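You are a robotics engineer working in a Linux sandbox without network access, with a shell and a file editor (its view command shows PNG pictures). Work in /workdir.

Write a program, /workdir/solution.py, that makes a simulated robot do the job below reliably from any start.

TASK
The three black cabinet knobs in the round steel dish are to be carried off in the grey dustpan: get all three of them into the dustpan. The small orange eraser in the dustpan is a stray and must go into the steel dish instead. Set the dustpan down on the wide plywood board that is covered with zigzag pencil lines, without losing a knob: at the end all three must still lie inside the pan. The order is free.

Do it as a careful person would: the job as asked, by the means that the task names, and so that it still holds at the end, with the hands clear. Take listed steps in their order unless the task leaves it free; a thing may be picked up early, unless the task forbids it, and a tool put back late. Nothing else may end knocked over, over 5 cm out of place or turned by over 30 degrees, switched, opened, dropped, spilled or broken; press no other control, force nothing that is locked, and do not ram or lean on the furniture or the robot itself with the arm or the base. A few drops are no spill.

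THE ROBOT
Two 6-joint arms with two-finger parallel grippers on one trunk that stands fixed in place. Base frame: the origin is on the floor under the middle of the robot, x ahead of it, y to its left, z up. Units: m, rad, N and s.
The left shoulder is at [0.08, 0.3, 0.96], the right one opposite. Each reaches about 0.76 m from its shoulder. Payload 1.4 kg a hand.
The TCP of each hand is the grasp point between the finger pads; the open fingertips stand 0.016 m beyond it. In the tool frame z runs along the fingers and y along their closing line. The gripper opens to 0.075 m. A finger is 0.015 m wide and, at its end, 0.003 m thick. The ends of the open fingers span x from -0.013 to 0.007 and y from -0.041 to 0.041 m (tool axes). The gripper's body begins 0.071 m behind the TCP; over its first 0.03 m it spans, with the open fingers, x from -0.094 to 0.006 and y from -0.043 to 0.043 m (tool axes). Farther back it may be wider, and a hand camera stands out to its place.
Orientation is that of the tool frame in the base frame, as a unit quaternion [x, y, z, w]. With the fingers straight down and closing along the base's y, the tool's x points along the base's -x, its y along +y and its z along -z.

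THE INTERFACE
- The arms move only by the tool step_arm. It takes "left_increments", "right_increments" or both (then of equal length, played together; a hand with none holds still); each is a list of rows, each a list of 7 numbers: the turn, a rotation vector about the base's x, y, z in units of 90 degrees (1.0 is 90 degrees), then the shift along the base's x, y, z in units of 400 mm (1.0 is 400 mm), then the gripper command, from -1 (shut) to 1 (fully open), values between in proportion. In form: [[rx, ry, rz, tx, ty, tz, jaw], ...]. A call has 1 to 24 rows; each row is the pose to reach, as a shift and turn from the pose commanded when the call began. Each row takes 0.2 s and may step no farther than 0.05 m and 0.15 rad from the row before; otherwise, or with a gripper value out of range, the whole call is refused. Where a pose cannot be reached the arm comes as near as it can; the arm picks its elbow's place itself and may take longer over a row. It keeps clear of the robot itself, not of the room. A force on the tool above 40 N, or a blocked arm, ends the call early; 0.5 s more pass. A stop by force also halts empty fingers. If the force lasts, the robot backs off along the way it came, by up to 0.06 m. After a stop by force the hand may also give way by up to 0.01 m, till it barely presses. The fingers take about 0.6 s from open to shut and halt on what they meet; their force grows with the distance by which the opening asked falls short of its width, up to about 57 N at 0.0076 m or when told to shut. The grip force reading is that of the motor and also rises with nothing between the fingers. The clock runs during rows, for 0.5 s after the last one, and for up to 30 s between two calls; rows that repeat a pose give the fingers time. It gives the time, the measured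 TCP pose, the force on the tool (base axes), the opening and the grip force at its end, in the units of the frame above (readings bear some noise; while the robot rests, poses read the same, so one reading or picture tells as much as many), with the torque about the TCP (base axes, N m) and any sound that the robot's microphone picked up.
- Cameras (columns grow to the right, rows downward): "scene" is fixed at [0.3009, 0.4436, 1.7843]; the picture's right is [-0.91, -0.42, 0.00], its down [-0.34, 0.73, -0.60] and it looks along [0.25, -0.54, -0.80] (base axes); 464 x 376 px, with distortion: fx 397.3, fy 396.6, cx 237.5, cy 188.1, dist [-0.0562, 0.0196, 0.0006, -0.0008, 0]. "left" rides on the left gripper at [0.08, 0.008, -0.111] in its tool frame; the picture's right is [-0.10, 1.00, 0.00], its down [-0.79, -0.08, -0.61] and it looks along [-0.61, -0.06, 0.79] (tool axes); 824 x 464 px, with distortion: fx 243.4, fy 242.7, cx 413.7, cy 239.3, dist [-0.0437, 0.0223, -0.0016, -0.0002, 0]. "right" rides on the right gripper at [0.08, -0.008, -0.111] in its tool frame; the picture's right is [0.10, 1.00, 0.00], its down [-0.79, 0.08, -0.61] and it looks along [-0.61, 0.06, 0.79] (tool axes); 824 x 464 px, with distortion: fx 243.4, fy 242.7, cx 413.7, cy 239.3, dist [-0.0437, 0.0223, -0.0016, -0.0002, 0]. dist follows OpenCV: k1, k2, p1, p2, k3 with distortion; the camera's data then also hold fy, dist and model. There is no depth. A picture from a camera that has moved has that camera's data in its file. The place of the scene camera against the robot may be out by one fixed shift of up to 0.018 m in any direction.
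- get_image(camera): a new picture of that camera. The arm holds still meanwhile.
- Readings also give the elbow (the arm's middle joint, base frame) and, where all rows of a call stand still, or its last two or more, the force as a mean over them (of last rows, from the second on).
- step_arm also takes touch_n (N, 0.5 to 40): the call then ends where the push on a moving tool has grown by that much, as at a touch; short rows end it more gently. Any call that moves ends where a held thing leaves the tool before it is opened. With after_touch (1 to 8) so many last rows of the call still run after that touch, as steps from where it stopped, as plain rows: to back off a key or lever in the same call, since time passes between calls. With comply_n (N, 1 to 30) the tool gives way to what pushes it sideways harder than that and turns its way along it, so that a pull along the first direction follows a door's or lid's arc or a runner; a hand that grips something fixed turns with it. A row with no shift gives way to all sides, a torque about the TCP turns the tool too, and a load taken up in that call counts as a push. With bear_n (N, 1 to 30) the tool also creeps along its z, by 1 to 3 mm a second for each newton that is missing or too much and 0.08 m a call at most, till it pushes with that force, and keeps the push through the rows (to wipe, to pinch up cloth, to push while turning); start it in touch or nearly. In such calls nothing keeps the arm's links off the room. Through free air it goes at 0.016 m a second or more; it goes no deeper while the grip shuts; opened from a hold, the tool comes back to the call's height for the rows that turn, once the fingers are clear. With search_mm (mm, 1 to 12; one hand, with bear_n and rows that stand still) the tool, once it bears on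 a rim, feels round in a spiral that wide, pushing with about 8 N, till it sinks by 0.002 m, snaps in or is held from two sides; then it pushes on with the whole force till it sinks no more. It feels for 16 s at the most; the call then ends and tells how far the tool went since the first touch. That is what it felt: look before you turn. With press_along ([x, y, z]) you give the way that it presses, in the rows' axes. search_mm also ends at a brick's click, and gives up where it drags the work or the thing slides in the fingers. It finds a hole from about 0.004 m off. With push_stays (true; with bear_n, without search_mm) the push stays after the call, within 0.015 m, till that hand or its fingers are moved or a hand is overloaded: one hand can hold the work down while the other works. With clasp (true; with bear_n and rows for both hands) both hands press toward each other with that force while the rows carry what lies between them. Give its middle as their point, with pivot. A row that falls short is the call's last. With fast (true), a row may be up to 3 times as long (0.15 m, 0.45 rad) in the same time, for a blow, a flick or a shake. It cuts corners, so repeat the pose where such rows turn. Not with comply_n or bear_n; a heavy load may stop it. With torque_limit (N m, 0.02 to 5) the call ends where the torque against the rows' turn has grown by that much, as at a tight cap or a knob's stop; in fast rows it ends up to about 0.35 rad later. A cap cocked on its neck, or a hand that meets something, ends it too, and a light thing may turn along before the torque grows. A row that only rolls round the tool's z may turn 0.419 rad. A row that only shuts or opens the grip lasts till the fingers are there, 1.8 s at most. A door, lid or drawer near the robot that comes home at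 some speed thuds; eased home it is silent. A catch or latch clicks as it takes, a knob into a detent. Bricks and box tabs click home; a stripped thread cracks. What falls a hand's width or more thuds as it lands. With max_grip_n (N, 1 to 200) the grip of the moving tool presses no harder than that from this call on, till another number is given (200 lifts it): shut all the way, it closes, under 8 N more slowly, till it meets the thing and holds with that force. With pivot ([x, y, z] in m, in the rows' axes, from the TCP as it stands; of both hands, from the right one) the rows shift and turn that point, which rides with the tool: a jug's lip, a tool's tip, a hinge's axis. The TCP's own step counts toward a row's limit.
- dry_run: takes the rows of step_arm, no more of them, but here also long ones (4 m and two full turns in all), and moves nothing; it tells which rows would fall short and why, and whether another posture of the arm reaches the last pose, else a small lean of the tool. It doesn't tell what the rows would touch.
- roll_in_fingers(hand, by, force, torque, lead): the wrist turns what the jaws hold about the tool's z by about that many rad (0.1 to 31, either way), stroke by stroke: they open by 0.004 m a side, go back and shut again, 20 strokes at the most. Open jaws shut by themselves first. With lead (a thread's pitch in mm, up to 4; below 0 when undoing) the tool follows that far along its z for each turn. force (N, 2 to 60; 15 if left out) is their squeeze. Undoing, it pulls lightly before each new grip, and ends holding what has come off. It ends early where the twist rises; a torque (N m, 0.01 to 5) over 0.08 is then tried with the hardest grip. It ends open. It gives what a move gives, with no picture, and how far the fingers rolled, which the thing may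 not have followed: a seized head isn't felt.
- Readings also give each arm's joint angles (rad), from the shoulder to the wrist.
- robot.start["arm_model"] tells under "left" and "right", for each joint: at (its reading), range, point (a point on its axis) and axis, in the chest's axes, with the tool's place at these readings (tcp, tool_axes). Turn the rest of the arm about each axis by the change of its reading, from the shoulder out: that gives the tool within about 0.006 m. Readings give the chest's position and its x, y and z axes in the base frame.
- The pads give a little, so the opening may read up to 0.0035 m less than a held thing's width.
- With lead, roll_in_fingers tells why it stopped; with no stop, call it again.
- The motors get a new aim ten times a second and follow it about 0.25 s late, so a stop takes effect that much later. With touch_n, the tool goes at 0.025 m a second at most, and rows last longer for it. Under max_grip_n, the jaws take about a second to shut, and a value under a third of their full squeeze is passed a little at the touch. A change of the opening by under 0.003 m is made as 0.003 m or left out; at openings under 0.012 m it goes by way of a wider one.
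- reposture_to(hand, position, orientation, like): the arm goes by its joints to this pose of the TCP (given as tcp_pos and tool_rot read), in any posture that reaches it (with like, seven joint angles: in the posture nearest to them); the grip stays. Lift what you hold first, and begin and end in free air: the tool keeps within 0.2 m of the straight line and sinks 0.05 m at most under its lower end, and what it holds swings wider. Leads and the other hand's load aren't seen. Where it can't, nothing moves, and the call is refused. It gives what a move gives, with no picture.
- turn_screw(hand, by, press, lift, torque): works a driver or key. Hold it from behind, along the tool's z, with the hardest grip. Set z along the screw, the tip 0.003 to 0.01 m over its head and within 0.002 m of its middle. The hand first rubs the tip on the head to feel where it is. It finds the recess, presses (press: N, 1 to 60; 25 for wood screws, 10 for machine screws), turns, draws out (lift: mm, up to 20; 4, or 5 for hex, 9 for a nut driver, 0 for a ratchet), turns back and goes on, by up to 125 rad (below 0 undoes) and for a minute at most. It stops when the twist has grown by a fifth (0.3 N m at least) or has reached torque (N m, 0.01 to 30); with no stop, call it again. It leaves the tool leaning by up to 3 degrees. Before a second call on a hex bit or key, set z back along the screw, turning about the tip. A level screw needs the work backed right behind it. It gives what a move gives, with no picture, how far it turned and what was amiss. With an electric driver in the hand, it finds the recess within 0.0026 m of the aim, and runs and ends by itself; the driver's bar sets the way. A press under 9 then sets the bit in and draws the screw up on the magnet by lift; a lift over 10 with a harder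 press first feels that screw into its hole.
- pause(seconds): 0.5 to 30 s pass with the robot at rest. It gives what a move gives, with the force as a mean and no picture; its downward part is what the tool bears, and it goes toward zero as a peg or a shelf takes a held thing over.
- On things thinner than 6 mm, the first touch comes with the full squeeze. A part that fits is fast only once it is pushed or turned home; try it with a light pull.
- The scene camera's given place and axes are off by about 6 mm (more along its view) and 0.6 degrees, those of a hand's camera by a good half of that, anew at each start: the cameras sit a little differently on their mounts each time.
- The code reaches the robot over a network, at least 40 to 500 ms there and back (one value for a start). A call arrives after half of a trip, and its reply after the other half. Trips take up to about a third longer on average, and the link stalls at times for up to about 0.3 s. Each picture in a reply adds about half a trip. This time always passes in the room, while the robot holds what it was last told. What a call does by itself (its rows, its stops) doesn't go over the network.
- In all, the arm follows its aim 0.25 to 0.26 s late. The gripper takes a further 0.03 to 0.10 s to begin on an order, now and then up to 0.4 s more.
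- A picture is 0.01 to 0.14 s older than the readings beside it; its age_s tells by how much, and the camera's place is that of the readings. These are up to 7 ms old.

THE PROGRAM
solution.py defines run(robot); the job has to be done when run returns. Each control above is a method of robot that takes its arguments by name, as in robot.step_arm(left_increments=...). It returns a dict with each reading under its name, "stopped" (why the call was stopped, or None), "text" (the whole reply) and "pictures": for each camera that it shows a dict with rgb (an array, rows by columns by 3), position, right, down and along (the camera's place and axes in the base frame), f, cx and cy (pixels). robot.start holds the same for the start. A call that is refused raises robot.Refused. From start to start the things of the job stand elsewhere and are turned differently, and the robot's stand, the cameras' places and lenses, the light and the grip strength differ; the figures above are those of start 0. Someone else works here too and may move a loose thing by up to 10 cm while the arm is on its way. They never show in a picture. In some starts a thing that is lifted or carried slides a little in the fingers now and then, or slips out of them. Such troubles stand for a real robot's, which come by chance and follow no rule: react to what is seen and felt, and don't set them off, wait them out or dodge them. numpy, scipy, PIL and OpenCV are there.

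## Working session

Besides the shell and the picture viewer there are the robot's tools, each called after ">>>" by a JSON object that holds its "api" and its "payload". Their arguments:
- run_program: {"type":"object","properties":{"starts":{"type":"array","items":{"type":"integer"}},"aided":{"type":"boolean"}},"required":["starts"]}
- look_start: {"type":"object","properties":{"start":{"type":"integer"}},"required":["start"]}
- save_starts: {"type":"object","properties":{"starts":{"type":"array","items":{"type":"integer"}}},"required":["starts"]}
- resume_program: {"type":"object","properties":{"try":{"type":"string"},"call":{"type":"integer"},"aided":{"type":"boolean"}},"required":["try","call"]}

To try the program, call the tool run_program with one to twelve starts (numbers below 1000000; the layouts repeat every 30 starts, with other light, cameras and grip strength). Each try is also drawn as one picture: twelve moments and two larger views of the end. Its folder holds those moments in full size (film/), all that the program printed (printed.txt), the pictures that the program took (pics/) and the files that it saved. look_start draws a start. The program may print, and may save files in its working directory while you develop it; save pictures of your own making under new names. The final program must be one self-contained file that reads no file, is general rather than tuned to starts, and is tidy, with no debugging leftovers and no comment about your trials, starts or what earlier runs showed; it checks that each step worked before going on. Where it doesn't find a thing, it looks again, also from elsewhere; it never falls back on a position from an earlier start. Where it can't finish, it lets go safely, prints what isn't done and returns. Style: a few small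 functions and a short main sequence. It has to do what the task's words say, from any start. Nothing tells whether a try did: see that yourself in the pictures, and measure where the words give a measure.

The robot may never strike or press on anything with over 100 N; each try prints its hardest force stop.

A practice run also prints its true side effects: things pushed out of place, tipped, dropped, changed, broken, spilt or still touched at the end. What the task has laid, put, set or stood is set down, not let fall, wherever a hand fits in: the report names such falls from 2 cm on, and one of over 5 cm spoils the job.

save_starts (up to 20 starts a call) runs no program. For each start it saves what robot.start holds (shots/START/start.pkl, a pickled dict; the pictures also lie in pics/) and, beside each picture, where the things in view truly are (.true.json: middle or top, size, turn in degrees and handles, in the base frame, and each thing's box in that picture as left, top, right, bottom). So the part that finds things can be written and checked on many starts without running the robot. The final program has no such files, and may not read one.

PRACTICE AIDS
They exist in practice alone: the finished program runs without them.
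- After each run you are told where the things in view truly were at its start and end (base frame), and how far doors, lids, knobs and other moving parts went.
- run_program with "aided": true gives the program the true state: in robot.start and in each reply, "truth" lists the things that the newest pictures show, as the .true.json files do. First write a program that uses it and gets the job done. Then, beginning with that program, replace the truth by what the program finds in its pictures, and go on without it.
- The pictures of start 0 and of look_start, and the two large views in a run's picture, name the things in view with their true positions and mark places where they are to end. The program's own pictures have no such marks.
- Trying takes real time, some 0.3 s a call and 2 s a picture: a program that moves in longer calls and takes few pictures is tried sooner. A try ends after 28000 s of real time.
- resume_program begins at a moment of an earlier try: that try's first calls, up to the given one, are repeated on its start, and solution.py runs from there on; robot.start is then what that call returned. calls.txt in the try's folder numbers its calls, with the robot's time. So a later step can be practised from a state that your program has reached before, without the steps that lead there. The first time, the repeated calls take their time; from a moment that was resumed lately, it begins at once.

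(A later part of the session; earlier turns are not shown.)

View /workdir/dev/z.png

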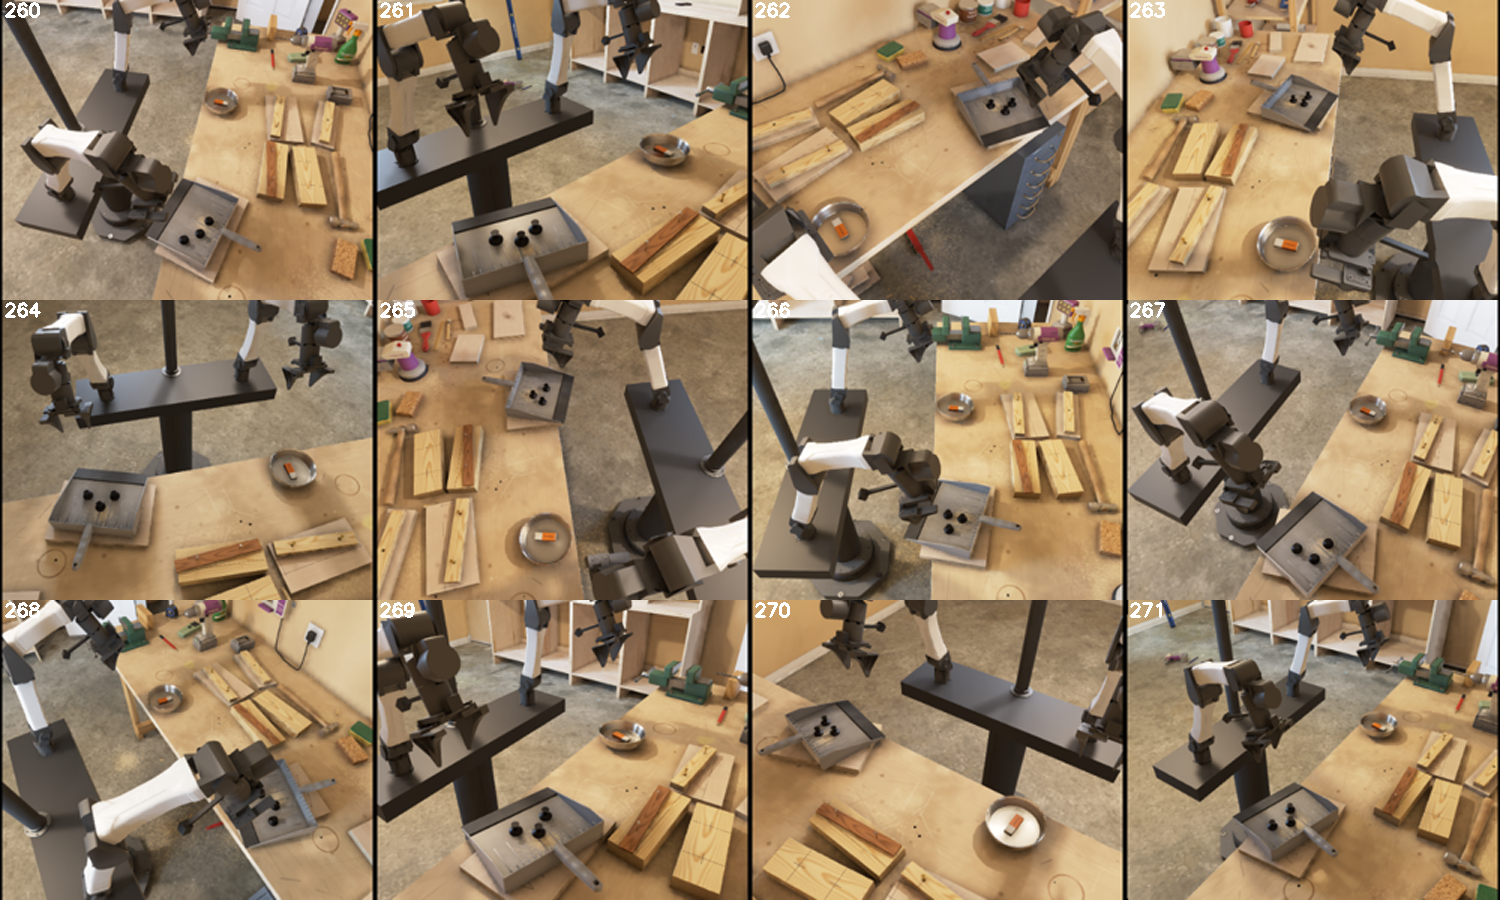

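>>> {"api": "run_program", "payload": {"starts": [272,273,274,275,276,277,278,279,280]}}

```text
start 272: the program ran to its end; ended at 185 s after 169 calls; force stops 0; side effects: none; picture: runs/029_start272/film.png
truly, at the start (base frame, m): cabinet knob middle [0.54, 0.265, 0.926], turned 0.0 degrees; dustpan middle [0.598, 0.03, 0.932], turned -180.0 degrees; cabinet knob middle [0.54, 0.215, 0.926], turned 0.0 degrees; eraser middle [0.6, 0.1, 0.909], turned 0.0 degrees; steel parts dish middle [0.565, 0.24, 0.921], turned 0.0 degrees; cabinet knob middle [0.59, 0.24, 0.926], turned 0.0 degrees; dustpan top [0.56, 0.03, 0.905], turned -180.0 degrees; penciled shelf panel middle [0.579, -0.333, 0.909], turned 88.0 degrees; second nail middle [0.798, -0.134, 0.958], slid to 0.0 (shut 0.0, open 0.026)
truly, at the end (base frame, m): cabinet knob middle [0.576, -0.341, 0.934], turned -8.0 degrees; dustpan middle [0.599, -0.346, 0.95], turned 162.0 degrees; cabinet knob middle [0.542, -0.384, 0.934], turned -85.0 degrees; eraser middle [0.571, 0.236, 0.92], turned -6.0 degrees; steel parts dish middle [0.565, 0.24, 0.921], turned 0.0 degrees; cabinet knob middle [0.522, -0.331, 0.935], turned -43.0 degrees; dustpan top [0.563, -0.334, 0.923], turned 162.0 degrees; penciled shelf panel middle [0.579, -0.333, 0.909], turned 88.0 degrees; vise handle middle [0.417, 0.75, 0.946], turned to -0.0 degrees (shut 0.0, open 360.0); vise jaw middle [0.526, 0.75, 0.961], slid to 0.05 (shut 0.0, open 0.08); first cleat screw middle [0.825, 0.273, 0.945], slid to 0.0 (shut 0.0, open 0.024)
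truly, parts that move: second nail slides from 0 (shut) to 26 (open) mm: 0 at the start, 0 to 0 on the way, 0 at the end; second cleat screw slides from 0 (shut) to 24 (open) mm: 0 at the start, 0 to 0 on the way, 0 at the end; first cleat screw slides from 0 (shut) to 24 (open) mm: 0 at the start, 0 to 0 on the way, 0 at the end; first nail slides from 0 (shut) to 26 (open) mm: 0 at the start, 0 to 0 on the way, 0 at the end; cordless drill chuck turns from 0 (shut) to 360 (open) degrees: 0 at the start, 0 to 0 on the way, 0 at the end; vise handle turns from 0 (shut) to 360 (open) degrees: -0 at the start, -0 to -0 on the way, -0 at the end; vise jaw slides from 0 (shut) to 80 (open) mm: 50 at the start, 50 to 50 on the way, 50 at the end

start 273: the program ran to its end; ended at 195 s after 179 calls; force stops 0; side effects: none; picture: runs/029_start273/film.png
truly, at the start (base frame, m): cabinet knob middle [0.59, 0.315, 0.926], turned 0.0 degrees; dustpan middle [0.648, 0.08, 0.932], turned -180.0 degrees; cabinet knob middle [0.59, 0.265, 0.926], turned 0.0 degrees; eraser middle [0.65, 0.15, 0.909], turned 0.0 degrees; steel parts dish middle [0.615, 0.29, 0.921], turned 0.0 degrees; cabinet knob middle [0.64, 0.29, 0.926], turned 0.0 degrees; dustpan top [0.61, 0.08, 0.905], turned -180.0 degrees; penciled shelf panel middle [0.634, -0.272, 0.909], turned 91.0 degrees
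truly, at the end (base frame, m): cabinet knob middle [0.576, -0.3, 0.934], turned -11.0 degrees; dustpan middle [0.655, -0.283, 0.95], turned 162.0 degrees; cabinet knob middle [0.622, -0.261, 0.934], turned -68.0 degrees; eraser middle [0.612, 0.292, 0.92], turned -2.0 degrees; steel parts dish middle [0.615, 0.29, 0.921], turned 0.0 degrees; cabinet knob middle [0.594, -0.212, 0.935], turned -35.0 degrees; dustpan top [0.619, -0.272, 0.923], turned 162.0 degrees; penciled shelf panel middle [0.634, -0.272, 0.909], turned 91.0 degrees
truly, parts that move: first cleat screw slides from 0 (shut) to 24 (open) mm: 0 at the start, 0 to 0 on the way, 0 at the end; second cleat screw slides from 0 (shut) to 24 (open) mm: 0 at the start, 0 to 0 on the way, 0 at the end; cordless drill chuck turns from 0 (shut) to 360 (open) degrees: 0 at the start, 0 to 0 on the way, 0 at the end; first nail slides from 0 (shut) to 26 (open) mm: 0 at the start, 0 to 0 on the way, 0 at the end; second nail slides from 0 (shut) to 26 (open) mm: 0 at the start, 0 to 0 on the way, 0 at the end

start 274: the program ran to its end; ended at 177 s after 171 calls; force stops 0; side effects: none; picture: runs/029_start274/film.png
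truly, at the start (base frame, m): cabinet knob middle [0.54, 0.265, 0.926], turned 0.0 degrees; dustpan middle [0.598, 0.03, 0.932], turned -180.0 degrees; cabinet knob middle [0.54, 0.215, 0.926], turned 0.0 degrees; eraser middle [0.6, 0.1, 0.909], turned 0.0 degrees; steel parts dish middle [0.565, 0.24, 0.921], turned 0.0 degrees; cabinet knob middle [0.59, 0.24, 0.926], turned 0.0 degrees; dustpan top [0.56, 0.03, 0.905], turned -180.0 degrees; penciled shelf panel middle [0.609, -0.281, 0.909], turned -88.0 degrees; second nail middle [0.798, -0.134, 0.958], slid to 0.0 (shut 0.0, open 0.026)
truly, at the end (base frame, m): cabinet knob middle [0.565, -0.326, 0.934], turned -4.0 degrees; dustpan middle [0.63, -0.294, 0.95], turned 163.0 degrees; cabinet knob middle [0.611, -0.309, 0.934], turned -88.0 degrees; eraser middle [0.568, 0.238, 0.92], turned -7.0 degrees; steel parts dish middle [0.565, 0.24, 0.921], turned 0.0 degrees; cabinet knob middle [0.581, -0.269, 0.934], turned -39.0 degrees; dustpan top [0.594, -0.282, 0.923], turned 163.0 degrees; penciled shelf panel middle [0.609, -0.281, 0.909], turned -88.0 degrees; vise handle middle [0.417, 0.75, 0.946], turned to -0.0 degrees (shut 0.0, open 360.0); vise jaw middle [0.526, 0.75, 0.961], slid to 0.05 (shut 0.0, open 0.08); first cleat screw middle [0.825, 0.273, 0.945], slid to 0.0 (shut 0.0, open 0.024)
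truly, parts that move: second nail slides from 0 (shut) to 26 (open) mm: 0 at the start, 0 to 0 on the way, 0 at the end; second cleat screw slides from 0 (shut) to 24 (open) mm: 0 at the start, 0 to 0 on the way, 0 at the end; first cleat screw slides from 0 (shut) to 24 (open) mm: 0 at the start, 0 to 0 on the way, 0 at the end; first nail slides from 0 (shut) to 26 (open) mm: 0 at the start, 0 to 0 on the way, 0 at the end; cordless drill chuck turns from 0 (shut) to 360 (open) degrees: 0 at the start, 0 to 0 on the way, 0 at the end; cordless drill trigger slides from 0 (shut) to 8 (open) mm: -0 at the start, -0 to -0 on the way, -0 at the end; vise handle turns from 0 (shut) to 360 (open) degrees: -0 at the start, -0 to -0 on the way, -0 at the end; vise jaw slides from 0 (shut) to 80 (open) mm: 50 at the start, 50 to 50 on the way, 50 at the end

start 275: the program ran to its end; ended at 181 s after 176 calls; force stops 0; side effects: none; picture: runs/029_start275/film.png
truly, at the start (base frame, m): cabinet knob middle [0.59, 0.315, 0.926], turned 0.0 degrees; dustpan middle [0.648, 0.08, 0.932], turned -180.0 degrees; cabinet knob middle [0.59, 0.265, 0.926], turned 0.0 degrees; eraser middle [0.65, 0.15, 0.909], turned 0.0 degrees; steel parts dish middle [0.615, 0.29, 0.921], turned 0.0 degrees; cabinet knob middle [0.64, 0.29, 0.926], turned 0.0 degrees; dustpan top [0.61, 0.08, 0.905], turned -180.0 degrees; penciled shelf panel middle [0.643, -0.218, 0.909], turned -85.0 degrees
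truly, at the end (base frame, m): cabinet knob middle [0.631, -0.209, 0.934], turned -8.0 degrees; dustpan middle [0.664, -0.231, 0.95], turned 162.0 degrees; cabinet knob middle [0.595, -0.264, 0.934], turned -75.0 degrees; eraser middle [0.617, 0.291, 0.92], turned -1.0 degrees; steel parts dish middle [0.615, 0.29, 0.921], turned 0.0 degrees; cabinet knob middle [0.605, -0.172, 0.935], turned -38.0 degrees; dustpan top [0.628, -0.219, 0.923], turned 162.0 degrees; penciled shelf panel middle [0.643, -0.218, 0.909], turned -85.0 degrees
truly, parts that move: second cleat screw slides from 0 (shut) to 24 (open) mm: 0 at the start, 0 to 0 on the way, 0 at the end; first nail slides from 0 (shut) to 26 (open) mm: 0 at the start, 0 to 0 on the way, 0 at the end; second nail slides from 0 (shut) to 26 (open) mm: 0 at the start, 0 to 0 on the way, 0 at the end; cordless drill chuck turns from 0 (shut) to 360 (open) degrees: 0 at the start, 0 to 0 on the way, 0 at the end; first cleat screw slides from 0 (shut) to 24 (open) mm: 0 at the start, 0 to 0 on the way, 0 at the end; cordless drill trigger slides from 0 (shut) to 8 (open) mm: -0 at the start, -0 to -0 on the way, -0 at the end

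start 276: the program ran to its end; ended at 184 s after 173 calls; force stops 0; side effects: none; picture: runs/029_start276/film.png
truly, at the start (base frame, m): cabinet knob middle [0.54, 0.315, 0.926], turned 0.0 degrees; dustpan middle [0.598, 0.08, 0.932], turned -180.0 degrees; cabinet knob middle [0.54, 0.265, 0.926], turned 0.0 degrees; eraser middle [0.6, 0.15, 0.909], turned 0.0 degrees; steel parts dish middle [0.565, 0.29, 0.921], turned 0.0 degrees; cabinet knob middle [0.59, 0.29, 0.926], turned 0.0 degrees; dustpan top [0.56, 0.08, 0.905], turned -180.0 degrees; penciled shelf panel middle [0.605, -0.318, 0.909], turned -76.0 degrees; cleat middle [0.819, 0.253, 0.927], turned -95.0 degrees; first cleat screw middle [0.825, 0.323, 0.945], slid to 0.0 (shut 0.0, open 0.024); second cleat screw middle [0.812, 0.184, 0.945], slid to 0.0 (shut 0.0, open 0.024); shelf end middle [0.844, 0.26, 0.909], turned -84.0 degrees
truly, at the end (base frame, m): cabinet knob middle [0.637, -0.325, 0.934], turned 2.0 degrees; dustpan middle [0.626, -0.331, 0.95], turned 163.0 degrees; cabinet knob middle [0.604, -0.373, 0.934], turned -75.0 degrees; eraser middle [0.573, 0.287, 0.92], turned -1.0 degrees; steel parts dish middle [0.565, 0.29, 0.921], turned 0.0 degrees; cabinet knob middle [0.549, -0.359, 0.934], turned -46.0 degrees; dustpan top [0.589, -0.319, 0.923], turned 163.0 degrees; penciled shelf panel middle [0.605, -0.318, 0.909], turned -76.0 degrees; first cleat screw middle [0.825, 0.323, 0.945], slid to 0.0 (shut 0.0, open 0.024)
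truly, parts that move: first cleat screw slides from 0 (shut) to 24 (open) mm: 0 at the start, 0 to 0 on the way, 0 at the end; second cleat screw slides from 0 (shut) to 24 (open) mm: 0 at the start, 0 to 0 on the way, 0 at the end; first nail slides from 0 (shut) to 26 (open) mm: 0 at the start, 0 to 0 on the way, 0 at the end; second nail slides from 0 (shut) to 26 (open) mm: 0 at the start, 0 to 0 on the way, 0 at the end; cordless drill chuck turns from 0 (shut) to 360 (open) degrees: 0 at the start, 0 to 0 on the way, 0 at the end

start 277: the program ran to its end; ended at 196 s after 162 calls; force stops 0; side effects: none; picture: runs/029_start277/film.png
truly, at the start (base frame, m): cabinet knob middle [0.54, 0.265, 0.926], turned 0.0 degrees; dustpan middle [0.598, 0.03, 0.932], turned -180.0 degrees; cabinet knob middle [0.54, 0.215, 0.926], turned 0.0 degrees; eraser middle [0.6, 0.1, 0.909], turned 0.0 degrees; steel parts dish middle [0.565, 0.24, 0.921], turned 0.0 degrees; cabinet knob middle [0.59, 0.24, 0.926], turned 0.0 degrees; dustpan top [0.56, 0.03, 0.905], turned -180.0 degrees; penciled shelf panel middle [0.624, -0.357, 0.909], turned 162.0 degrees; second nail middle [0.798, -0.134, 0.958], slid to 0.0 (shut 0.0, open 0.026)
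truly, at the end (base frame, m): cabinet knob middle [0.591, -0.391, 0.934], turned -13.0 degrees; dustpan middle [0.645, -0.367, 0.95], turned 161.0 degrees; cabinet knob middle [0.637, -0.355, 0.934], turned -87.0 degrees; eraser middle [0.57, 0.236, 0.92], turned -7.0 degrees; steel parts dish middle [0.565, 0.24, 0.921], turned 0.0 degrees; cabinet knob middle [0.588, -0.34, 0.934], turned -40.0 degrees; dustpan top [0.609, -0.354, 0.923], turned 161.0 degrees; penciled shelf panel middle [0.624, -0.357, 0.909], turned 162.0 degrees; vise handle middle [0.417, 0.75, 0.946], turned to -0.0 degrees (shut 0.0, open 360.0); vise jaw middle [0.526, 0.75, 0.961], slid to 0.05 (shut 0.0, open 0.08)
truly, parts that move: second nail slides from 0 (shut) to 26 (open) mm: 0 at the start, 0 to 0 on the way, 0 at the end; second cleat screw slides from 0 (shut) to 24 (open) mm: 0 at the start, 0 to 0 on the way, 0 at the end; first cleat screw slides from 0 (shut) to 24 (open) mm: 0 at the start, 0 to 0 on the way, 0 at the end; first nail slides from 0 (shut) to 26 (open) mm: 0 at the start, 0 to 0 on the way, 0 at the end; cordless drill chuck turns from 0 (shut) to 360 (open) degrees: 0 at the start, 0 to 0 on the way, 0 at the end; cordless drill trigger slides from 0 (shut) to 8 (open) mm: -0 at the start, -0 to -0 on the way, -0 at the end; vise handle turns from 0 (shut) to 360 (open) degrees: -0 at the start, -0 to -0 on the way, -0 at the end; vise jaw slides from 0 (shut) to 80 (open) mm: 50 at the start, 50 to 50 on the way, 50 at the end

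start 278: the program ran to its end; ended at 178 s after 169 calls; force stops 0; side effects: none; picture: runs/029_start278/film.png
truly, at the start (base frame, m): cabinet knob middle [0.54, 0.315, 0.926], turned 0.0 degrees; dustpan middle [0.598, 0.08, 0.932], turned -180.0 degrees; cabinet knob middle [0.54, 0.265, 0.926], turned 0.0 degrees; eraser middle [0.6, 0.15, 0.909], turned 0.0 degrees; steel parts dish middle [0.565, 0.29, 0.921], turned 0.0 degrees; cabinet knob middle [0.59, 0.29, 0.926], turned 0.0 degrees; dustpan top [0.56, 0.08, 0.905], turned -180.0 degrees; penciled shelf panel middle [0.58, -0.324, 0.909], turned -78.0 degrees; vise handle middle [0.417, 0.8, 0.946], turned to -0.0 degrees (shut 0.0, open 360.0); vise jaw middle [0.526, 0.8, 0.961], slid to 0.05 (shut 0.0, open 0.08)
truly, at the end (base frame, m): cabinet knob middle [0.582, -0.371, 0.934], turned -1.0 degrees; dustpan middle [0.602, -0.336, 0.95], turned 162.0 degrees; cabinet knob middle [0.612, -0.316, 0.934], turned -67.0 degrees; eraser middle [0.57, 0.287, 0.92], turned -1.0 degrees; steel parts dish middle [0.565, 0.29, 0.921], turned 0.0 degrees; cabinet knob middle [0.537, -0.368, 0.934], turned -46.0 degrees; dustpan top [0.566, -0.324, 0.923], turned 162.0 degrees; penciled shelf panel middle [0.58, -0.324, 0.909], turned -78.0 degrees
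truly, parts that move: vise handle turns from 0 (shut) to 360 (open) degrees: -0 at the start, -0 to -0 on the way, -0 at the end; vise jaw slides from 0 (shut) to 80 (open) mm: 50 at the start, 50 to 50 on the way, 50 at the end; second cleat screw slides from 0 (shut) to 24 (open) mm: 0 at the start, 0 to 0 on the way, 0 at the end; first nail slides from 0 (shut) to 26 (open) mm: 0 at the start, 0 to 0 on the way, 0 at the end; first cleat screw slides from 0 (shut) to 24 (open) mm: 0 at the start, 0 to 0 on the way, 0 at the end; second nail slides from 0 (shut) to 26 (open) mm: 0 at the start, 0 to 0 on the way, 0 at the end; cordless drill chuck turns from 0 (shut) to 360 (open) degrees: 0 at the start, 0 to 0 on the way, 0 at the end; cordless drill trigger slides from 0 (shut) to 8 (open) mm: -0 at the start, -0 to -0 on the way, -0 at the end

start 279: the program ran to its end; ended at 190 s after 162 calls; force stops 0; side effects: none; picture: runs/029_start279/film.png
truly, at the start (base frame, m): cabinet knob middle [0.54, 0.265, 0.926], turned 0.0 degrees; dustpan middle [0.598, 0.03, 0.932], turned -180.0 degrees; cabinet knob middle [0.54, 0.215, 0.926], turned 0.0 degrees; eraser middle [0.6, 0.1, 0.909], turned 0.0 degrees; steel parts dish middle [0.565, 0.24, 0.921], turned 0.0 degrees; cabinet knob middle [0.59, 0.24, 0.926], turned 0.0 degrees; dustpan top [0.56, 0.03, 0.905], turned -180.0 degrees; penciled shelf panel middle [0.587, -0.326, 0.909], turned 90.0 degrees; second nail middle [0.798, -0.134, 0.958], slid to 0.0 (shut 0.0, open 0.026)
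truly, at the end (base frame, m): cabinet knob middle [0.542, -0.363, 0.934], turned -11.0 degrees; dustpan middle [0.608, -0.338, 0.95], turned 163.0 degrees; cabinet knob middle [0.598, -0.315, 0.934], turned -84.0 degrees; eraser middle [0.57, 0.237, 0.92], turned -7.0 degrees; steel parts dish middle [0.565, 0.24, 0.921], turned 0.0 degrees; cabinet knob middle [0.553, -0.309, 0.934], turned -39.0 degrees; dustpan top [0.572, -0.327, 0.923], turned 163.0 degrees; penciled shelf panel middle [0.587, -0.326, 0.909], turned 90.0 degrees; vise handle middle [0.417, 0.75, 0.946], turned to -0.0 degrees (shut 0.0, open 360.0); vise jaw middle [0.526, 0.75, 0.961], slid to 0.05 (shut 0.0, open 0.08)
truly, parts that move: second nail slides from 0 (shut) to 26 (open) mm: 0 at the start, 0 to 0 on the way, 0 at the end; first cleat screw slides from 0 (shut) to 24 (open) mm: 0 at the start, 0 to 0 on the way, 0 at the end; first nail slides from 0 (shut) to 26 (open) mm: 0 at the start, 0 to 0 on the way, 0 at the end; cordless drill chuck turns from 0 (shut) to 360 (open) degrees: 0 at the start, 0 to 0 on the way, 0 at the end; second cleat screw slides from 0 (shut) to 24 (open) mm: 0 at the start, 0 to 0 on the way, 0 at the end; cordless drill trigger slides from 0 (shut) to 8 (open) mm: -0 at the start, -0 to -0 on the way, -0 at the end; vise handle turns from 0 (shut) to 360 (open) degrees: -0 at the start, -0 to -0 on the way, -0 at the end; vise jaw slides from 0 (shut) to 80 (open) mm: 50 at the start, 50 to 50 on the way, 50 at the end

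start 280: the program ran to its end; ended at 237 s after 167 calls; force stops 0; side effects: none; picture: runs/029_start280/film.png
truly, at the start (base frame, m): cabinet knob middle [0.54, 0.215, 0.926], turned 0.0 degrees; dustpan middle [0.598, -0.02, 0.932], turned -180.0 degrees; cabinet knob middle [0.54, 0.165, 0.926], turned 0.0 degrees; eraser middle [0.6, 0.05, 0.909], turned 0.0 degrees; steel parts dish middle [0.565, 0.19, 0.921], turned 0.0 degrees; cabinet knob middle [0.59, 0.19, 0.926], turned 0.0 degrees; dustpan top [0.56, -0.02, 0.905], turned -180.0 degrees; penciled shelf panel middle [0.572, -0.438, 0.909], turned 85.0 degrees; second nail middle [0.798, -0.184, 0.958], slid to 0.0 (shut 0.0, open 0.026); vise jaw middle [0.526, 0.7, 0.961], slid to 0.05 (shut 0.0, open 0.08); first cleat screw middle [0.825, 0.223, 0.945], slid to 0.0 (shut 0.0, open 0.024); trim strip middle [0.795, -0.124, 0.941], turned -87.0 degrees; cleat middle [0.819, 0.153, 0.927], turned -95.0 degrees
truly, at the end (base frame, m): cabinet knob middle [0.55, -0.426, 0.934], turned -4.0 degrees; dustpan middle [0.59, -0.451, 0.95], turned 163.0 degrees; cabinet knob middle [0.501, -0.468, 0.935], turned -92.0 degrees; eraser middle [0.567, 0.186, 0.92], turned -12.0 degrees; steel parts dish middle [0.565, 0.19, 0.921], turned 0.0 degrees; cabinet knob middle [0.531, -0.378, 0.935], turned -37.0 degrees; dustpan top [0.554, -0.439, 0.923], turned 163.0 degrees; penciled shelf panel middle [0.572, -0.438, 0.909], turned 85.0 degrees; vise jaw middle [0.526, 0.7, 0.961], slid to 0.05 (shut 0.0, open 0.08); second nail middle [0.798, -0.184, 0.958], slid to 0.0 (shut 0.0, open 0.026); cordless drill chuck middle [0.848, 0.46, 1.102], turned to 0.0 degrees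 (shut 0.0, open 360.0); trim strip middle [0.795, -0.124, 0.941], turned -87.0 degrees
truly, parts that move: second nail slides from 0 (shut) to 26 (open) mm: 0 at the start, 0 to 0 on the way, 0 at the end; vise jaw slides from 0 (shut) to 80 (open) mm: 50 at the start, 50 to 50 on the way, 50 at the end; first cleat screw slides from 0 (shut) to 24 (open) mm: 0 at the start, 0 to 0 on the way, 0 at the end; second cleat screw slides from 0 (shut) to 24 (open) mm: 0 at the start, 0 to 0 on the way, 0 at the end; first nail slides from 0 (shut) to 26 (open) mm: 0 at the start, 0 to 0 on the way, 0 at the end; cordless drill chuck turns from 0 (shut) to 360 (open) degrees: 0 at the start, 0 to 0 on the way, 0 at the end
```

>>> {"api": "run_program", "payload": {"starts": [281,282,283,284,285,286,287,288,289]}}

```text
start 281: the program ran to its end; ended at 196 s after 171 calls; force stops 0; side effects: none; picture: runs/030_start281/film.png
truly, at the start (base frame, m): cabinet knob middle [0.54, 0.215, 0.926], turned 0.0 degrees; dustpan middle [0.598, -0.02, 0.932], turned -180.0 degrees; cabinet knob middle [0.54, 0.165, 0.926], turned 0.0 degrees; eraser middle [0.6, 0.05, 0.909], turned 0.0 degrees; steel parts dish middle [0.565, 0.19, 0.921], turned 0.0 degrees; cabinet knob middle [0.59, 0.19, 0.926], turned 0.0 degrees; dustpan top [0.56, -0.02, 0.905], turned -180.0 degrees; penciled shelf panel middle [0.584, -0.379, 0.909], turned 74.0 degrees; vise handle middle [0.417, 0.7, 0.946], turned to -0.0 degrees (shut 0.0, open 360.0); second nail middle [0.798, -0.184, 0.958], slid to 0.0 (shut 0.0, open 0.026); vise jaw middle [0.526, 0.7, 0.961], slid to 0.05 (shut 0.0, open 0.08); trim strip middle [0.795, -0.124, 0.941], turned -87.0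 degrees; first cleat screw middle [0.825, 0.223, 0.945], slid to 0.0 (shut 0.0, open 0.024); cleat middle [0.819, 0.153, 0.927], turned -95.0 degrees; pine batten middle [0.807, -0.12, 0.919], turned -94.0 degrees
truly, at the end (base frame, m): cabinet knob middle [0.573, -0.371, 0.934], turned -5.0 degrees; dustpan middle [0.605, -0.393, 0.95], turned 162.0 degrees; cabinet knob middle [0.518, -0.425, 0.934], turned -92.0 degrees; eraser middle [0.569, 0.186, 0.92], turned -12.0 degrees; steel parts dish middle [0.565, 0.19, 0.921], turned 0.0 degrees; cabinet knob middle [0.545, -0.322, 0.935], turned -37.0 degrees; dustpan top [0.569, -0.381, 0.923], turned 162.0 degrees; penciled shelf panel middle [0.584, -0.379, 0.909], turned 74.0 degrees; vise handle middle [0.417, 0.7, 0.946], turned to -0.0 degrees (shut 0.0, open 360.0); vise jaw middle [0.526, 0.7, 0.961], slid to 0.05 (shut 0.0, open 0.08); cordless drill chuck middle [0.848, 0.46, 1.102], turned to 0.0 degrees (shut 0.0, open 360.0); trim strip middle [0.795, -0.124, 0.941], turned -87.0 degrees
truly, parts that move: vise handle turns from 0 (shut) to 360 (open) degrees: -0 at the start, -0 to -0 on the way, -0 at the end; second nail slides from 0 (shut) to 26 (open) mm: 0 at the start, 0 to 0 on the way, 0 at the end; vise jaw slides from 0 (shut) to 80 (open) mm: 50 at the start, 50 to 50 on the way, 50 at the end; first cleat screw slides from 0 (shut) to 24 (open) mm: 0 at the start, 0 to 0 on the way, 0 at the end; second cleat screw slides from 0 (shut) to 24 (open) mm: 0 at the start, 0 to 0 on the way, 0 at the end; first nail slides from 0 (shut) to 26 (open) mm: 0 at the start, 0 to 0 on the way, 0 at the end; cordless drill chuck turns from 0 (shut) to 360 (open) degrees: 0 at the start,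 0 to 0 on the way, 0 at the end; cordless drill trigger slides from 0 (shut) to 8 (open) mm: -0 at the start, -0 to -0 on the way, -0 at the end

start 282: the program ran to its end; ended at 178 s after 176 calls; force stops 0; side effects: none; picture: runs/030_start282/film.png
truly, at the start (base frame, m): cabinet knob middle [0.54, 0.265, 0.926], turned 0.0 degrees; dustpan middle [0.598, 0.03, 0.932], turned -180.0 degrees; cabinet knob middle [0.54, 0.215, 0.926], turned 0.0 degrees; eraser middle [0.6, 0.1, 0.909], turned 0.0 degrees; steel parts dish middle [0.565, 0.24, 0.921], turned 0.0 degrees; cabinet knob middle [0.59, 0.24, 0.926], turned 0.0 degrees; dustpan top [0.56, 0.03, 0.905], turned -180.0 degrees; penciled shelf panel middle [0.58, -0.299, 0.909], turned -86.0 degrees; second nail middle [0.798, -0.134, 0.958], slid to 0.0 (shut 0.0, open 0.026)
truly, at the end (base frame, m): cabinet knob middle [0.528, -0.352, 0.934], turned -44.0 degrees; dustpan middle [0.598, -0.309, 0.95], turned 163.0 degrees; cabinet knob middle [0.573, -0.318, 0.934], turned -80.0 degrees; eraser middle [0.57, 0.237, 0.92], turned -6.0 degrees; steel parts dish middle [0.565, 0.24, 0.921], turned 0.0 degrees; cabinet knob middle [0.554, -0.274, 0.934], turned -38.0 degrees; dustpan top [0.562, -0.297, 0.923], turned 163.0 degrees; penciled shelf panel middle [0.58, -0.299, 0.909], turned -86.0 degrees; vise handle middle [0.417, 0.75, 0.946], turned to -0.0 degrees (shut 0.0, open 360.0); vise jaw middle [0.526, 0.75, 0.961], slid to 0.05 (shut 0.0, open 0.08); second nail middle [0.798, -0.134, 0.958], slid to 0.0 (shut 0.0, open 0.026)
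truly, parts that move: second nail slides from 0 (shut) to 26 (open) mm: 0 at the start, 0 to 0 on the way, 0 at the end; second cleat screw slides from 0 (shut) to 24 (open) mm: 0 at the start, 0 to 0 on the way, 0 at the end; first cleat screw slides from 0 (shut) to 24 (open) mm: 0 at the start, 0 to 0 on the way, 0 at the end; first nail slides from 0 (shut) to 26 (open) mm: 0 at the start, 0 to 0 on the way, 0 at the end; cordless drill chuck turns from 0 (shut) to 360 (open) degrees: 0 at the start, 0 to 0 on the way, 0 at the end; vise handle turns from 0 (shut) to 360 (open) degrees: -0 at the start, -0 to -0 on the way, -0 at the end; vise jaw slides from 0 (shut) to 80 (open) mm: 50 at the start, 50 to 50 on the way, 50 at the end

start 283: the program ran to its end; ended at 224 s after 167 calls; force stops 0; side effects: none; picture: runs/030_start283/film.png
truly, at the start (base frame, m): cabinet knob middle [0.54, 0.265, 0.926], turned 0.0 degrees; dustpan middle [0.598, 0.03, 0.932], turned -180.0 degrees; cabinet knob middle [0.54, 0.215, 0.926], turned 0.0 degrees; eraser middle [0.6, 0.1, 0.909], turned 0.0 degrees; steel parts dish middle [0.565, 0.24, 0.921], turned 0.0 degrees; cabinet knob middle [0.59, 0.24, 0.926], turned 0.0 degrees; dustpan top [0.56, 0.03, 0.905], turned -180.0 degrees; penciled shelf panel middle [0.61, -0.276, 0.909], turned -87.0 degrees; second nail middle [0.798, -0.134, 0.958], slid to 0.0 (shut 0.0, open 0.026)
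truly, at the end (base frame, m): cabinet knob middle [0.549, -0.325, 0.934], turned -14.0 degrees; dustpan middle [0.63, -0.287, 0.95], turned 162.0 degrees; cabinet knob middle [0.602, -0.308, 0.934], turned -82.0 degrees; eraser middle [0.57, 0.239, 0.92], turned -6.0 degrees; steel parts dish middle [0.565, 0.24, 0.921], turned 0.0 degrees; cabinet knob middle [0.638, -0.269, 0.934], turned -36.0 degrees; dustpan top [0.594, -0.276, 0.923], turned 162.0 degrees; penciled shelf panel middle [0.61, -0.276, 0.909], turned -87.0 degrees; trim strip middle [0.795, -0.074, 0.941], turned -87.0 degrees; vise handle middle [0.417, 0.75, 0.946], turned to -0.0 degrees (shut 0.0, open 360.0); vise jaw middle [0.526, 0.75, 0.961], slid to 0.05 (shut 0.0, open 0.08); pine batten middle [0.807, -0.07, 0.919], turned -94.0 degrees
truly, parts that move: second nail slides from 0 (shut) to 26 (open) mm: 0 at the start, 0 to 0 on the way, 0 at the end; second cleat screw slides from 0 (shut) to 24 (open) mm: 0 at the start, 0 to 0 on the way, 0 at the end; first cleat screw slides from 0 (shut) to 24 (open) mm: 0 at the start, 0 to 0 on the way, 0 at the end; first nail slides from 0 (shut) to 26 (open) mm: 0 at the start, 0 to 0 on the way, 0 at the end; cordless drill chuck turns from 0 (shut) to 360 (open) degrees: 0 at the start, 0 to 0 on the way, 0 at the end; cordless drill trigger slides from 0 (shut) to 8 (open) mm: -0 at the start, -0 to -0 on the way, -0 at the end; vise handle turns from 0 (shut) to 360 (open) degrees: -0 at the start, -0 to -0 on the way, -0 at the end; vise jaw slides from 0 (shut) to 80 (open) mm: 50 at the start, 50 to 50 on the way, 50 at the end

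start 284: the program ran to its end; ended at 196 s after 179 calls; force stops 0; side effects: none; picture: runs/030_start284/film.png
truly, at the start (base frame, m): cabinet knob middle [0.54, 0.265, 0.926], turned 0.0 degrees; dustpan middle [0.598, 0.03, 0.932], turned -180.0 degrees; cabinet knob middle [0.54, 0.215, 0.926], turned 0.0 degrees; eraser middle [0.6, 0.1, 0.909], turned 0.0 degrees; steel parts dish middle [0.565, 0.24, 0.921], turned 0.0 degrees; cabinet knob middle [0.59, 0.24, 0.926], turned 0.0 degrees; dustpan top [0.56, 0.03, 0.905], turned -180.0 degrees; penciled shelf panel middle [0.631, -0.326, 0.909], turned -8.0 degrees; second nail middle [0.798, -0.134, 0.958], slid to 0.0 (shut 0.0, open 0.026)
truly, at the end (base frame, m): cabinet knob middle [0.578, -0.381, 0.934], turned -7.0 degrees; dustpan middle [0.651, -0.34, 0.95], turned 163.0 degrees; cabinet knob middle [0.629, -0.366, 0.934], turned -81.0 degrees; eraser middle [0.57, 0.237, 0.92], turned -6.0 degrees; steel parts dish middle [0.565, 0.24, 0.921], turned 0.0 degrees; cabinet knob middle [0.652, -0.32, 0.934], turned -37.0 degrees; dustpan top [0.615, -0.329, 0.923], turned 163.0 degrees; penciled shelf panel middle [0.631, -0.326, 0.909], turned -8.0 degrees; vise handle middle [0.417, 0.75, 0.946], turned to -0.0 degrees (shut 0.0, open 360.0); vise jaw middle [0.526, 0.75, 0.961], slid to 0.05 (shut 0.0, open 0.08)
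truly, parts that move: second nail slides from 0 (shut) to 26 (open) mm: 0 at the start, 0 to 0 on the way, 0 at the end; second cleat screw slides from 0 (shut) to 24 (open) mm: 0 at the start, 0 to 0 on the way, 0 at the end; first cleat screw slides from 0 (shut) to 24 (open) mm: 0 at the start, 0 to 0 on the way, 0 at the end; first nail slides from 0 (shut) to 26 (open) mm: 0 at the start, 0 to 0 on the way, 0 at the end; cordless drill chuck turns from 0 (shut) to 360 (open) degrees: 0 at the start, 0 to 0 on the way, 0 at the end; cordless drill trigger slides from 0 (shut) to 8 (open) mm: -0 at the start, -0 to -0 on the way, -0 at the end; vise handle turns from 0 (shut) to 360 (open) degrees: -0 at the start, -0 to -0 on the way, -0 at the end; vise jaw slides from 0 (shut) to 80 (open) mm: 50 at the start, 50 to 50 on the way, 50 at the end

start 285: the program ran to its end; ended at 239 s after 202 calls; force stops 0; side effects: none; picture: runs/030_start285/film.png
truly, at the start (base frame, m): cabinet knob middle [0.54, 0.215, 0.926], turned 0.0 degrees; dustpan middle [0.598, -0.02, 0.932], turned -180.0 degrees; cabinet knob middle [0.54, 0.165, 0.926], turned 0.0 degrees; eraser middle [0.6, 0.05, 0.909], turned 0.0 degrees; steel parts dish middle [0.565, 0.19, 0.921], turned 0.0 degrees; cabinet knob middle [0.59, 0.19, 0.926], turned 0.0 degrees; dustpan top [0.56, -0.02, 0.905], turned -180.0 degrees; penciled shelf panel middle [0.684, -0.413, 0.909], turned 2.0 degrees; vise handle middle [0.417, 0.7, 0.946], turned to -0.0 degrees (shut 0.0, open 360.0); second nail middle [0.798, -0.184, 0.958], slid to 0.0 (shut 0.0, open 0.026); vise jaw middle [0.526, 0.7, 0.961], slid to 0.05 (shut 0.0, open 0.08); first cleat screw middle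 [0.825, 0.223, 0.945], slid to 0.0 (shut 0.0, open 0.024); trim strip middle [0.795, -0.124, 0.941], turned -87.0 degrees; cleat middle [0.819, 0.153, 0.927], turned -95.0 degrees; pine batten middle [0.807, -0.12, 0.919], turned -94.0 degrees
truly, at the end (base frame, m): cabinet knob middle [0.609, -0.447, 0.935], turned -29.0 degrees; dustpan middle [0.703, -0.427, 0.95], turned 163.0 degrees; cabinet knob middle [0.665, -0.437, 0.934], turned -78.0 degrees; eraser middle [0.571, 0.185, 0.92], turned -11.0 degrees; steel parts dish middle [0.565, 0.19, 0.921], turned 0.0 degrees; cabinet knob middle [0.659, -0.382, 0.934], turned -39.0 degrees; dustpan top [0.667, -0.416, 0.923], turned 163.0 degrees; penciled shelf panel middle [0.684, -0.413, 0.909], turned 2.0 degrees; vise handle middle [0.417, 0.7, 0.946], turned to -0.0 degrees (shut 0.0, open 360.0); vise jaw middle [0.526, 0.7, 0.961], slid to 0.05 (shut 0.0, open 0.08); trim strip middle [0.795, -0.124, 0.941], turned -87.0 degrees; cordless drill chuck middle [0.848, 0.46, 1.102], turned to 0.0 degrees (shut 0.0, open 360.0)
truly, parts that move: vise handle turns from 0 (shut) to 360 (open) degrees: -0 at the start, -0 to -0 on the way, -0 at the end; second nail slides from 0 (shut) to 26 (open) mm: 0 at the start, 0 to 0 on the way, 0 at the end; vise jaw slides from 0 (shut) to 80 (open) mm: 50 at the start, 50 to 50 on the way, 50 at the end; first cleat screw slides from 0 (shut) to 24 (open) mm: 0 at the start, 0 to 0 on the way, 0 at the end; second cleat screw slides from 0 (shut) to 24 (open) mm: 0 at the start, 0 to 0 on the way, 0 at the end; first nail slides from 0 (shut) to 26 (open) mm: 0 at the start, 0 to 0 on the way, 0 at the end; cordless drill chuck turns from 0 (shut) to 360 (open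) degrees: 0 at the start, 0 to 0 on the way, 0 at the end; cordless drill trigger slides from 0 (shut) to 8 (open) mm: -0 at the start, -0 to -0 on the way, -0 at the end
The knob slipped out of the fingers.
The knob slipped out of the fingers.

start 286: the program ran to its end; ended at 212 s after 171 calls; force stops 0; side effects: none; picture: runs/030_start286/film.png
truly, at the start (base frame, m): cabinet knob middle [0.54, 0.215, 0.926], turned 0.0 degrees; dustpan middle [0.598, -0.02, 0.932], turned -180.0 degrees; cabinet knob middle [0.54, 0.165, 0.926], turned 0.0 degrees; eraser middle [0.6, 0.05, 0.909], turned 0.0 degrees; steel parts dish middle [0.565, 0.19, 0.921], turned 0.0 degrees; cabinet knob middle [0.59, 0.19, 0.926], turned 0.0 degrees; dustpan top [0.56, -0.02, 0.905], turned -180.0 degrees; penciled shelf panel middle [0.569, -0.368, 0.909], turned 97.0 degrees; vise jaw middle [0.526, 0.7, 0.961], slid to 0.05 (shut 0.0, open 0.08); first cleat screw middle [0.825, 0.223, 0.945], slid to 0.0 (shut 0.0, open 0.024); cleat middle [0.819, 0.153, 0.927], turned -95.0 degrees
truly, at the end (base frame, m): cabinet knob middle [0.531, -0.399, 0.934], turned -10.0 degrees; dustpan middle [0.592, -0.382, 0.95], turned 162.0 degrees; cabinet knob middle [0.586, -0.361, 0.934], turned -76.0 degrees; eraser middle [0.572, 0.185, 0.92], turned -11.0 degrees; steel parts dish middle [0.565, 0.19, 0.921], turned 0.0 degrees; cabinet knob middle [0.534, -0.34, 0.934], turned -39.0 degrees; dustpan top [0.556, -0.371, 0.923], turned 162.0 degrees; penciled shelf panel middle [0.569, -0.368, 0.909], turned 97.0 degrees; vise jaw middle [0.526, 0.7, 0.961], slid to 0.05 (shut 0.0, open 0.08); cordless drill chuck middle [0.848, 0.46, 1.102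], turned to 0.0 degrees (shut 0.0, open 360.0)
truly, parts that move: vise jaw slides from 0 (shut) to 80 (open) mm: 50 at the start, 50 to 50 on the way, 50 at the end; first cleat screw slides from 0 (shut) to 24 (open) mm: 0 at the start, 0 to 0 on the way, 0 at the end; second cleat screw slides from 0 (shut) to 24 (open) mm: 0 at the start, 0 to 0 on the way, 0 at the end; first nail slides from 0 (shut) to 26 (open) mm: 0 at the start, 0 to 0 on the way, 0 at the end; second nail slides from 0 (shut) to 26 (open) mm: 0 at the start, 0 to 0 on the way, 0 at the end; cordless drill chuck turns from 0 (shut) to 360 (open) degrees: 0 at the start, 0 to 0 on the way, 0 at the end; cordless drill trigger slides from 0 (shut) to 8 (open) mm: -0 at the start, -0 to -0 on the way, -0 at the end

start 287: the program ran to its end; ended at 376 s after 234 calls; force stops 0; side effects: none; picture: runs/030_start287/film.png
truly, at the start (base frame, m): cabinet knob middle [0.54, 0.265, 0.926], turned 0.0 degrees; dustpan middle [0.598, 0.03, 0.932], turned -180.0 degrees; cabinet knob middle [0.54, 0.215, 0.926], turned 0.0 degrees; eraser middle [0.6, 0.1, 0.909], turned 0.0 degrees; steel parts dish middle [0.565, 0.24, 0.921], turned 0.0 degrees; cabinet knob middle [0.59, 0.24, 0.926], turned 0.0 degrees; dustpan top [0.56, 0.03, 0.905], turned -180.0 degrees; penciled shelf panel middle [0.627, -0.342, 0.909], turned -88.0 degrees; second nail middle [0.798, -0.134, 0.958], slid to 0.0 (shut 0.0, open 0.026)
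truly, at the end (base frame, m): cabinet knob middle [0.583, -0.375, 0.934], turned -23.0 degrees; dustpan middle [0.645, -0.353, 0.95], turned 162.0 degrees; cabinet knob middle [0.675, -0.343, 0.933], turned 89.0 degrees; eraser middle [0.571, 0.209, 0.92], turned -11.0 degrees; steel parts dish middle [0.565, 0.24, 0.921], turned 0.0 degrees; cabinet knob middle [0.614, -0.333, 0.934], turned -67.0 degrees; dustpan top [0.609, -0.341, 0.923], turned 162.0 degrees; penciled shelf panel middle [0.627, -0.342, 0.909], turned -88.0 degrees; vise handle middle [0.417, 0.75, 0.946], turned to -0.0 degrees (shut 0.0, open 360.0); vise jaw middle [0.526, 0.75, 0.961], slid to 0.05 (shut 0.0, open 0.08)
truly, parts that move: second nail slides from 0 (shut) to 26 (open) mm: 0 at the start, 0 to 0 on the way, 0 at the end; second cleat screw slides from 0 (shut) to 24 (open) mm: 0 at the start, 0 to 0 on the way, 0 at the end; first cleat screw slides from 0 (shut) to 24 (open) mm: 0 at the start, 0 to 0 on the way, 0 at the end; first nail slides from 0 (shut) to 26 (open) mm: 0 at the start, 0 to 0 on the way, 0 at the end; cordless drill chuck turns from 0 (shut) to 360 (open) degrees: 0 at the start, 0 to 0 on the way, 0 at the end; cordless drill trigger slides from 0 (shut) to 8 (open) mm: -0 at the start, -0 to -0 on the way, -0 at the end; cordless drill direction switch slides from -4 (shut) to 4 (open) mm: 4 at the start, 4 to 4 on the way, 4 at the end; vise handle turns from 0 (shut) to 360 (open) degrees: -0 at the start, -0 to -0 on the way, -0 at the end
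The knob slipped out of the fingers.
The knob slipped out of the fingers.
The knob slipped out of the fingers.

start 288: the program ran to its end; ended at 200 s after 169 calls; force stops 0; side effects: none; picture: runs/030_start288/film.png
truly, at the start (base frame, m): cabinet knob middle [0.54, 0.265, 0.926], turned 0.0 degrees; dustpan middle [0.598, 0.03, 0.932], turned -180.0 degrees; cabinet knob middle [0.54, 0.215, 0.926], turned 0.0 degrees; eraser middle [0.6, 0.1, 0.909], turned 0.0 degrees; steel parts dish middle [0.565, 0.24, 0.921], turned 0.0 degrees; cabinet knob middle [0.59, 0.24, 0.926], turned 0.0 degrees; dustpan top [0.56, 0.03, 0.905], turned -180.0 degrees; penciled shelf panel middle [0.612, -0.352, 0.909], turned 80.0 degrees; second nail middle [0.798, -0.134, 0.958], slid to 0.0 (shut 0.0, open 0.026)
truly, at the end (base frame, m): cabinet knob middle [0.641, -0.362, 0.934], turned -5.0 degrees; dustpan middle [0.631, -0.367, 0.95], turned 163.0 degrees; cabinet knob middle [0.599, -0.409, 0.934], turned -92.0 degrees; eraser middle [0.566, 0.239, 0.92], turned -5.0 degrees; steel parts dish middle [0.565, 0.24, 0.921], turned 0.0 degrees; cabinet knob middle [0.587, -0.366, 0.934], turned -40.0 degrees; dustpan top [0.595, -0.356, 0.923], turned 163.0 degrees; penciled shelf panel middle [0.612, -0.352, 0.909], turned 80.0 degrees; vise handle middle [0.417, 0.75, 0.946], turned to -0.0 degrees (shut 0.0, open 360.0); vise jaw middle [0.526, 0.75, 0.961], slid to 0.05 (shut 0.0, open 0.08)
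truly, parts that move: second nail slides from 0 (shut) to 26 (open) mm: 0 at the start, 0 to 0 on the way, 0 at the end; second cleat screw slides from 0 (shut) to 24 (open) mm: 0 at the start, 0 to 0 on the way, 0 at the end; first cleat screw slides from 0 (shut) to 24 (open) mm: 0 at the start, 0 to 0 on the way, 0 at the end; first nail slides from 0 (shut) to 26 (open) mm: 0 at the start, 0 to 0 on the way, 0 at the end; cordless drill chuck turns from 0 (shut) to 360 (open) degrees: 0 at the start, 0 to 0 on the way, 0 at the end; cordless drill trigger slides from 0 (shut) to 8 (open) mm: -0 at the start, -0 to -0 on the way, -0 at the end; cordless drill direction switch slides from -4 (shut) to 4 (open) mm: 4 at the start, 4 to 4 on the way, 4 at the end; vise handle turns from 0 (shut) to 360 (open) degrees: -0 at the start, -0 to -0 on the way, -0 at the end

start 289: the program ran to its end; ended at 357 s after 264 calls; force stops 0; side effects: none; picture: runs/030_start289/film.png
truly, at the start (base frame, m): cabinet knob middle [0.54, 0.315, 0.926], turned 0.0 degrees; dustpan middle [0.598, 0.08, 0.932], turned -180.0 degrees; cabinet knob middle [0.54, 0.265, 0.926], turned 0.0 degrees; eraser middle [0.6, 0.15, 0.909], turned 0.0 degrees; steel parts dish middle [0.565, 0.29, 0.921], turned 0.0 degrees; cabinet knob middle [0.59, 0.29, 0.926], turned 0.0 degrees; dustpan top [0.56, 0.08, 0.905], turned -180.0 degrees; penciled shelf panel middle [0.575, -0.259, 0.909], turned -82.0 degrees; cleat middle [0.819, 0.253, 0.927], turned -95.0 degrees; first cleat screw middle [0.825, 0.323, 0.945], slid to 0.0 (shut 0.0, open 0.024); second cleat screw middle [0.812, 0.184, 0.945], slid to 0.0 (shut 0.0, open 0.024); shelf end middle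 [0.844, 0.26, 0.909], turned -84.0 degrees
truly, at the end (base frame, m): cabinet knob middle [0.561, -0.31, 0.934], turned -4.0 degrees; dustpan middle [0.596, -0.271, 0.95], turned 162.0 degrees; cabinet knob middle [0.455, -0.317, 0.935], turned 163.0 degrees; eraser middle [0.555, 0.292, 0.92], turned -1.0 degrees; steel parts dish middle [0.565, 0.29, 0.921], turned 0.0 degrees; cabinet knob middle [0.606, -0.264, 0.934], turned -69.0 degrees; dustpan top [0.56, -0.259, 0.923], turned 162.0 degrees; penciled shelf panel middle [0.575, -0.259, 0.909], turned -82.0 degrees
truly, parts that move: first cleat screw slides from 0 (shut) to 24 (open) mm: 0 at the start, 0 to 0 on the way, 0 at the end; second cleat screw slides from 0 (shut) to 24 (open) mm: 0 at the start, 0 to 0 on the way, 0 at the end; first nail slides from 0 (shut) to 26 (open) mm: 0 at the start, 0 to 0 on the way, 0 at the end; second nail slides from 0 (shut) to 26 (open) mm: 0 at the start, 0 to 0 on the way, 0 at the end; cordless drill chuck turns from 0 (shut) to 360 (open) degrees: 0 at the start, 0 to 0 on the way, 0 at the end
The knob slipped out of the fingers.
The knob slipped out of the fingers.
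The knob slipped out of the fingers.
Not done: only 2 of 3 knobs are seen in the dustpan and 1 of 1 eraser in the dish
```

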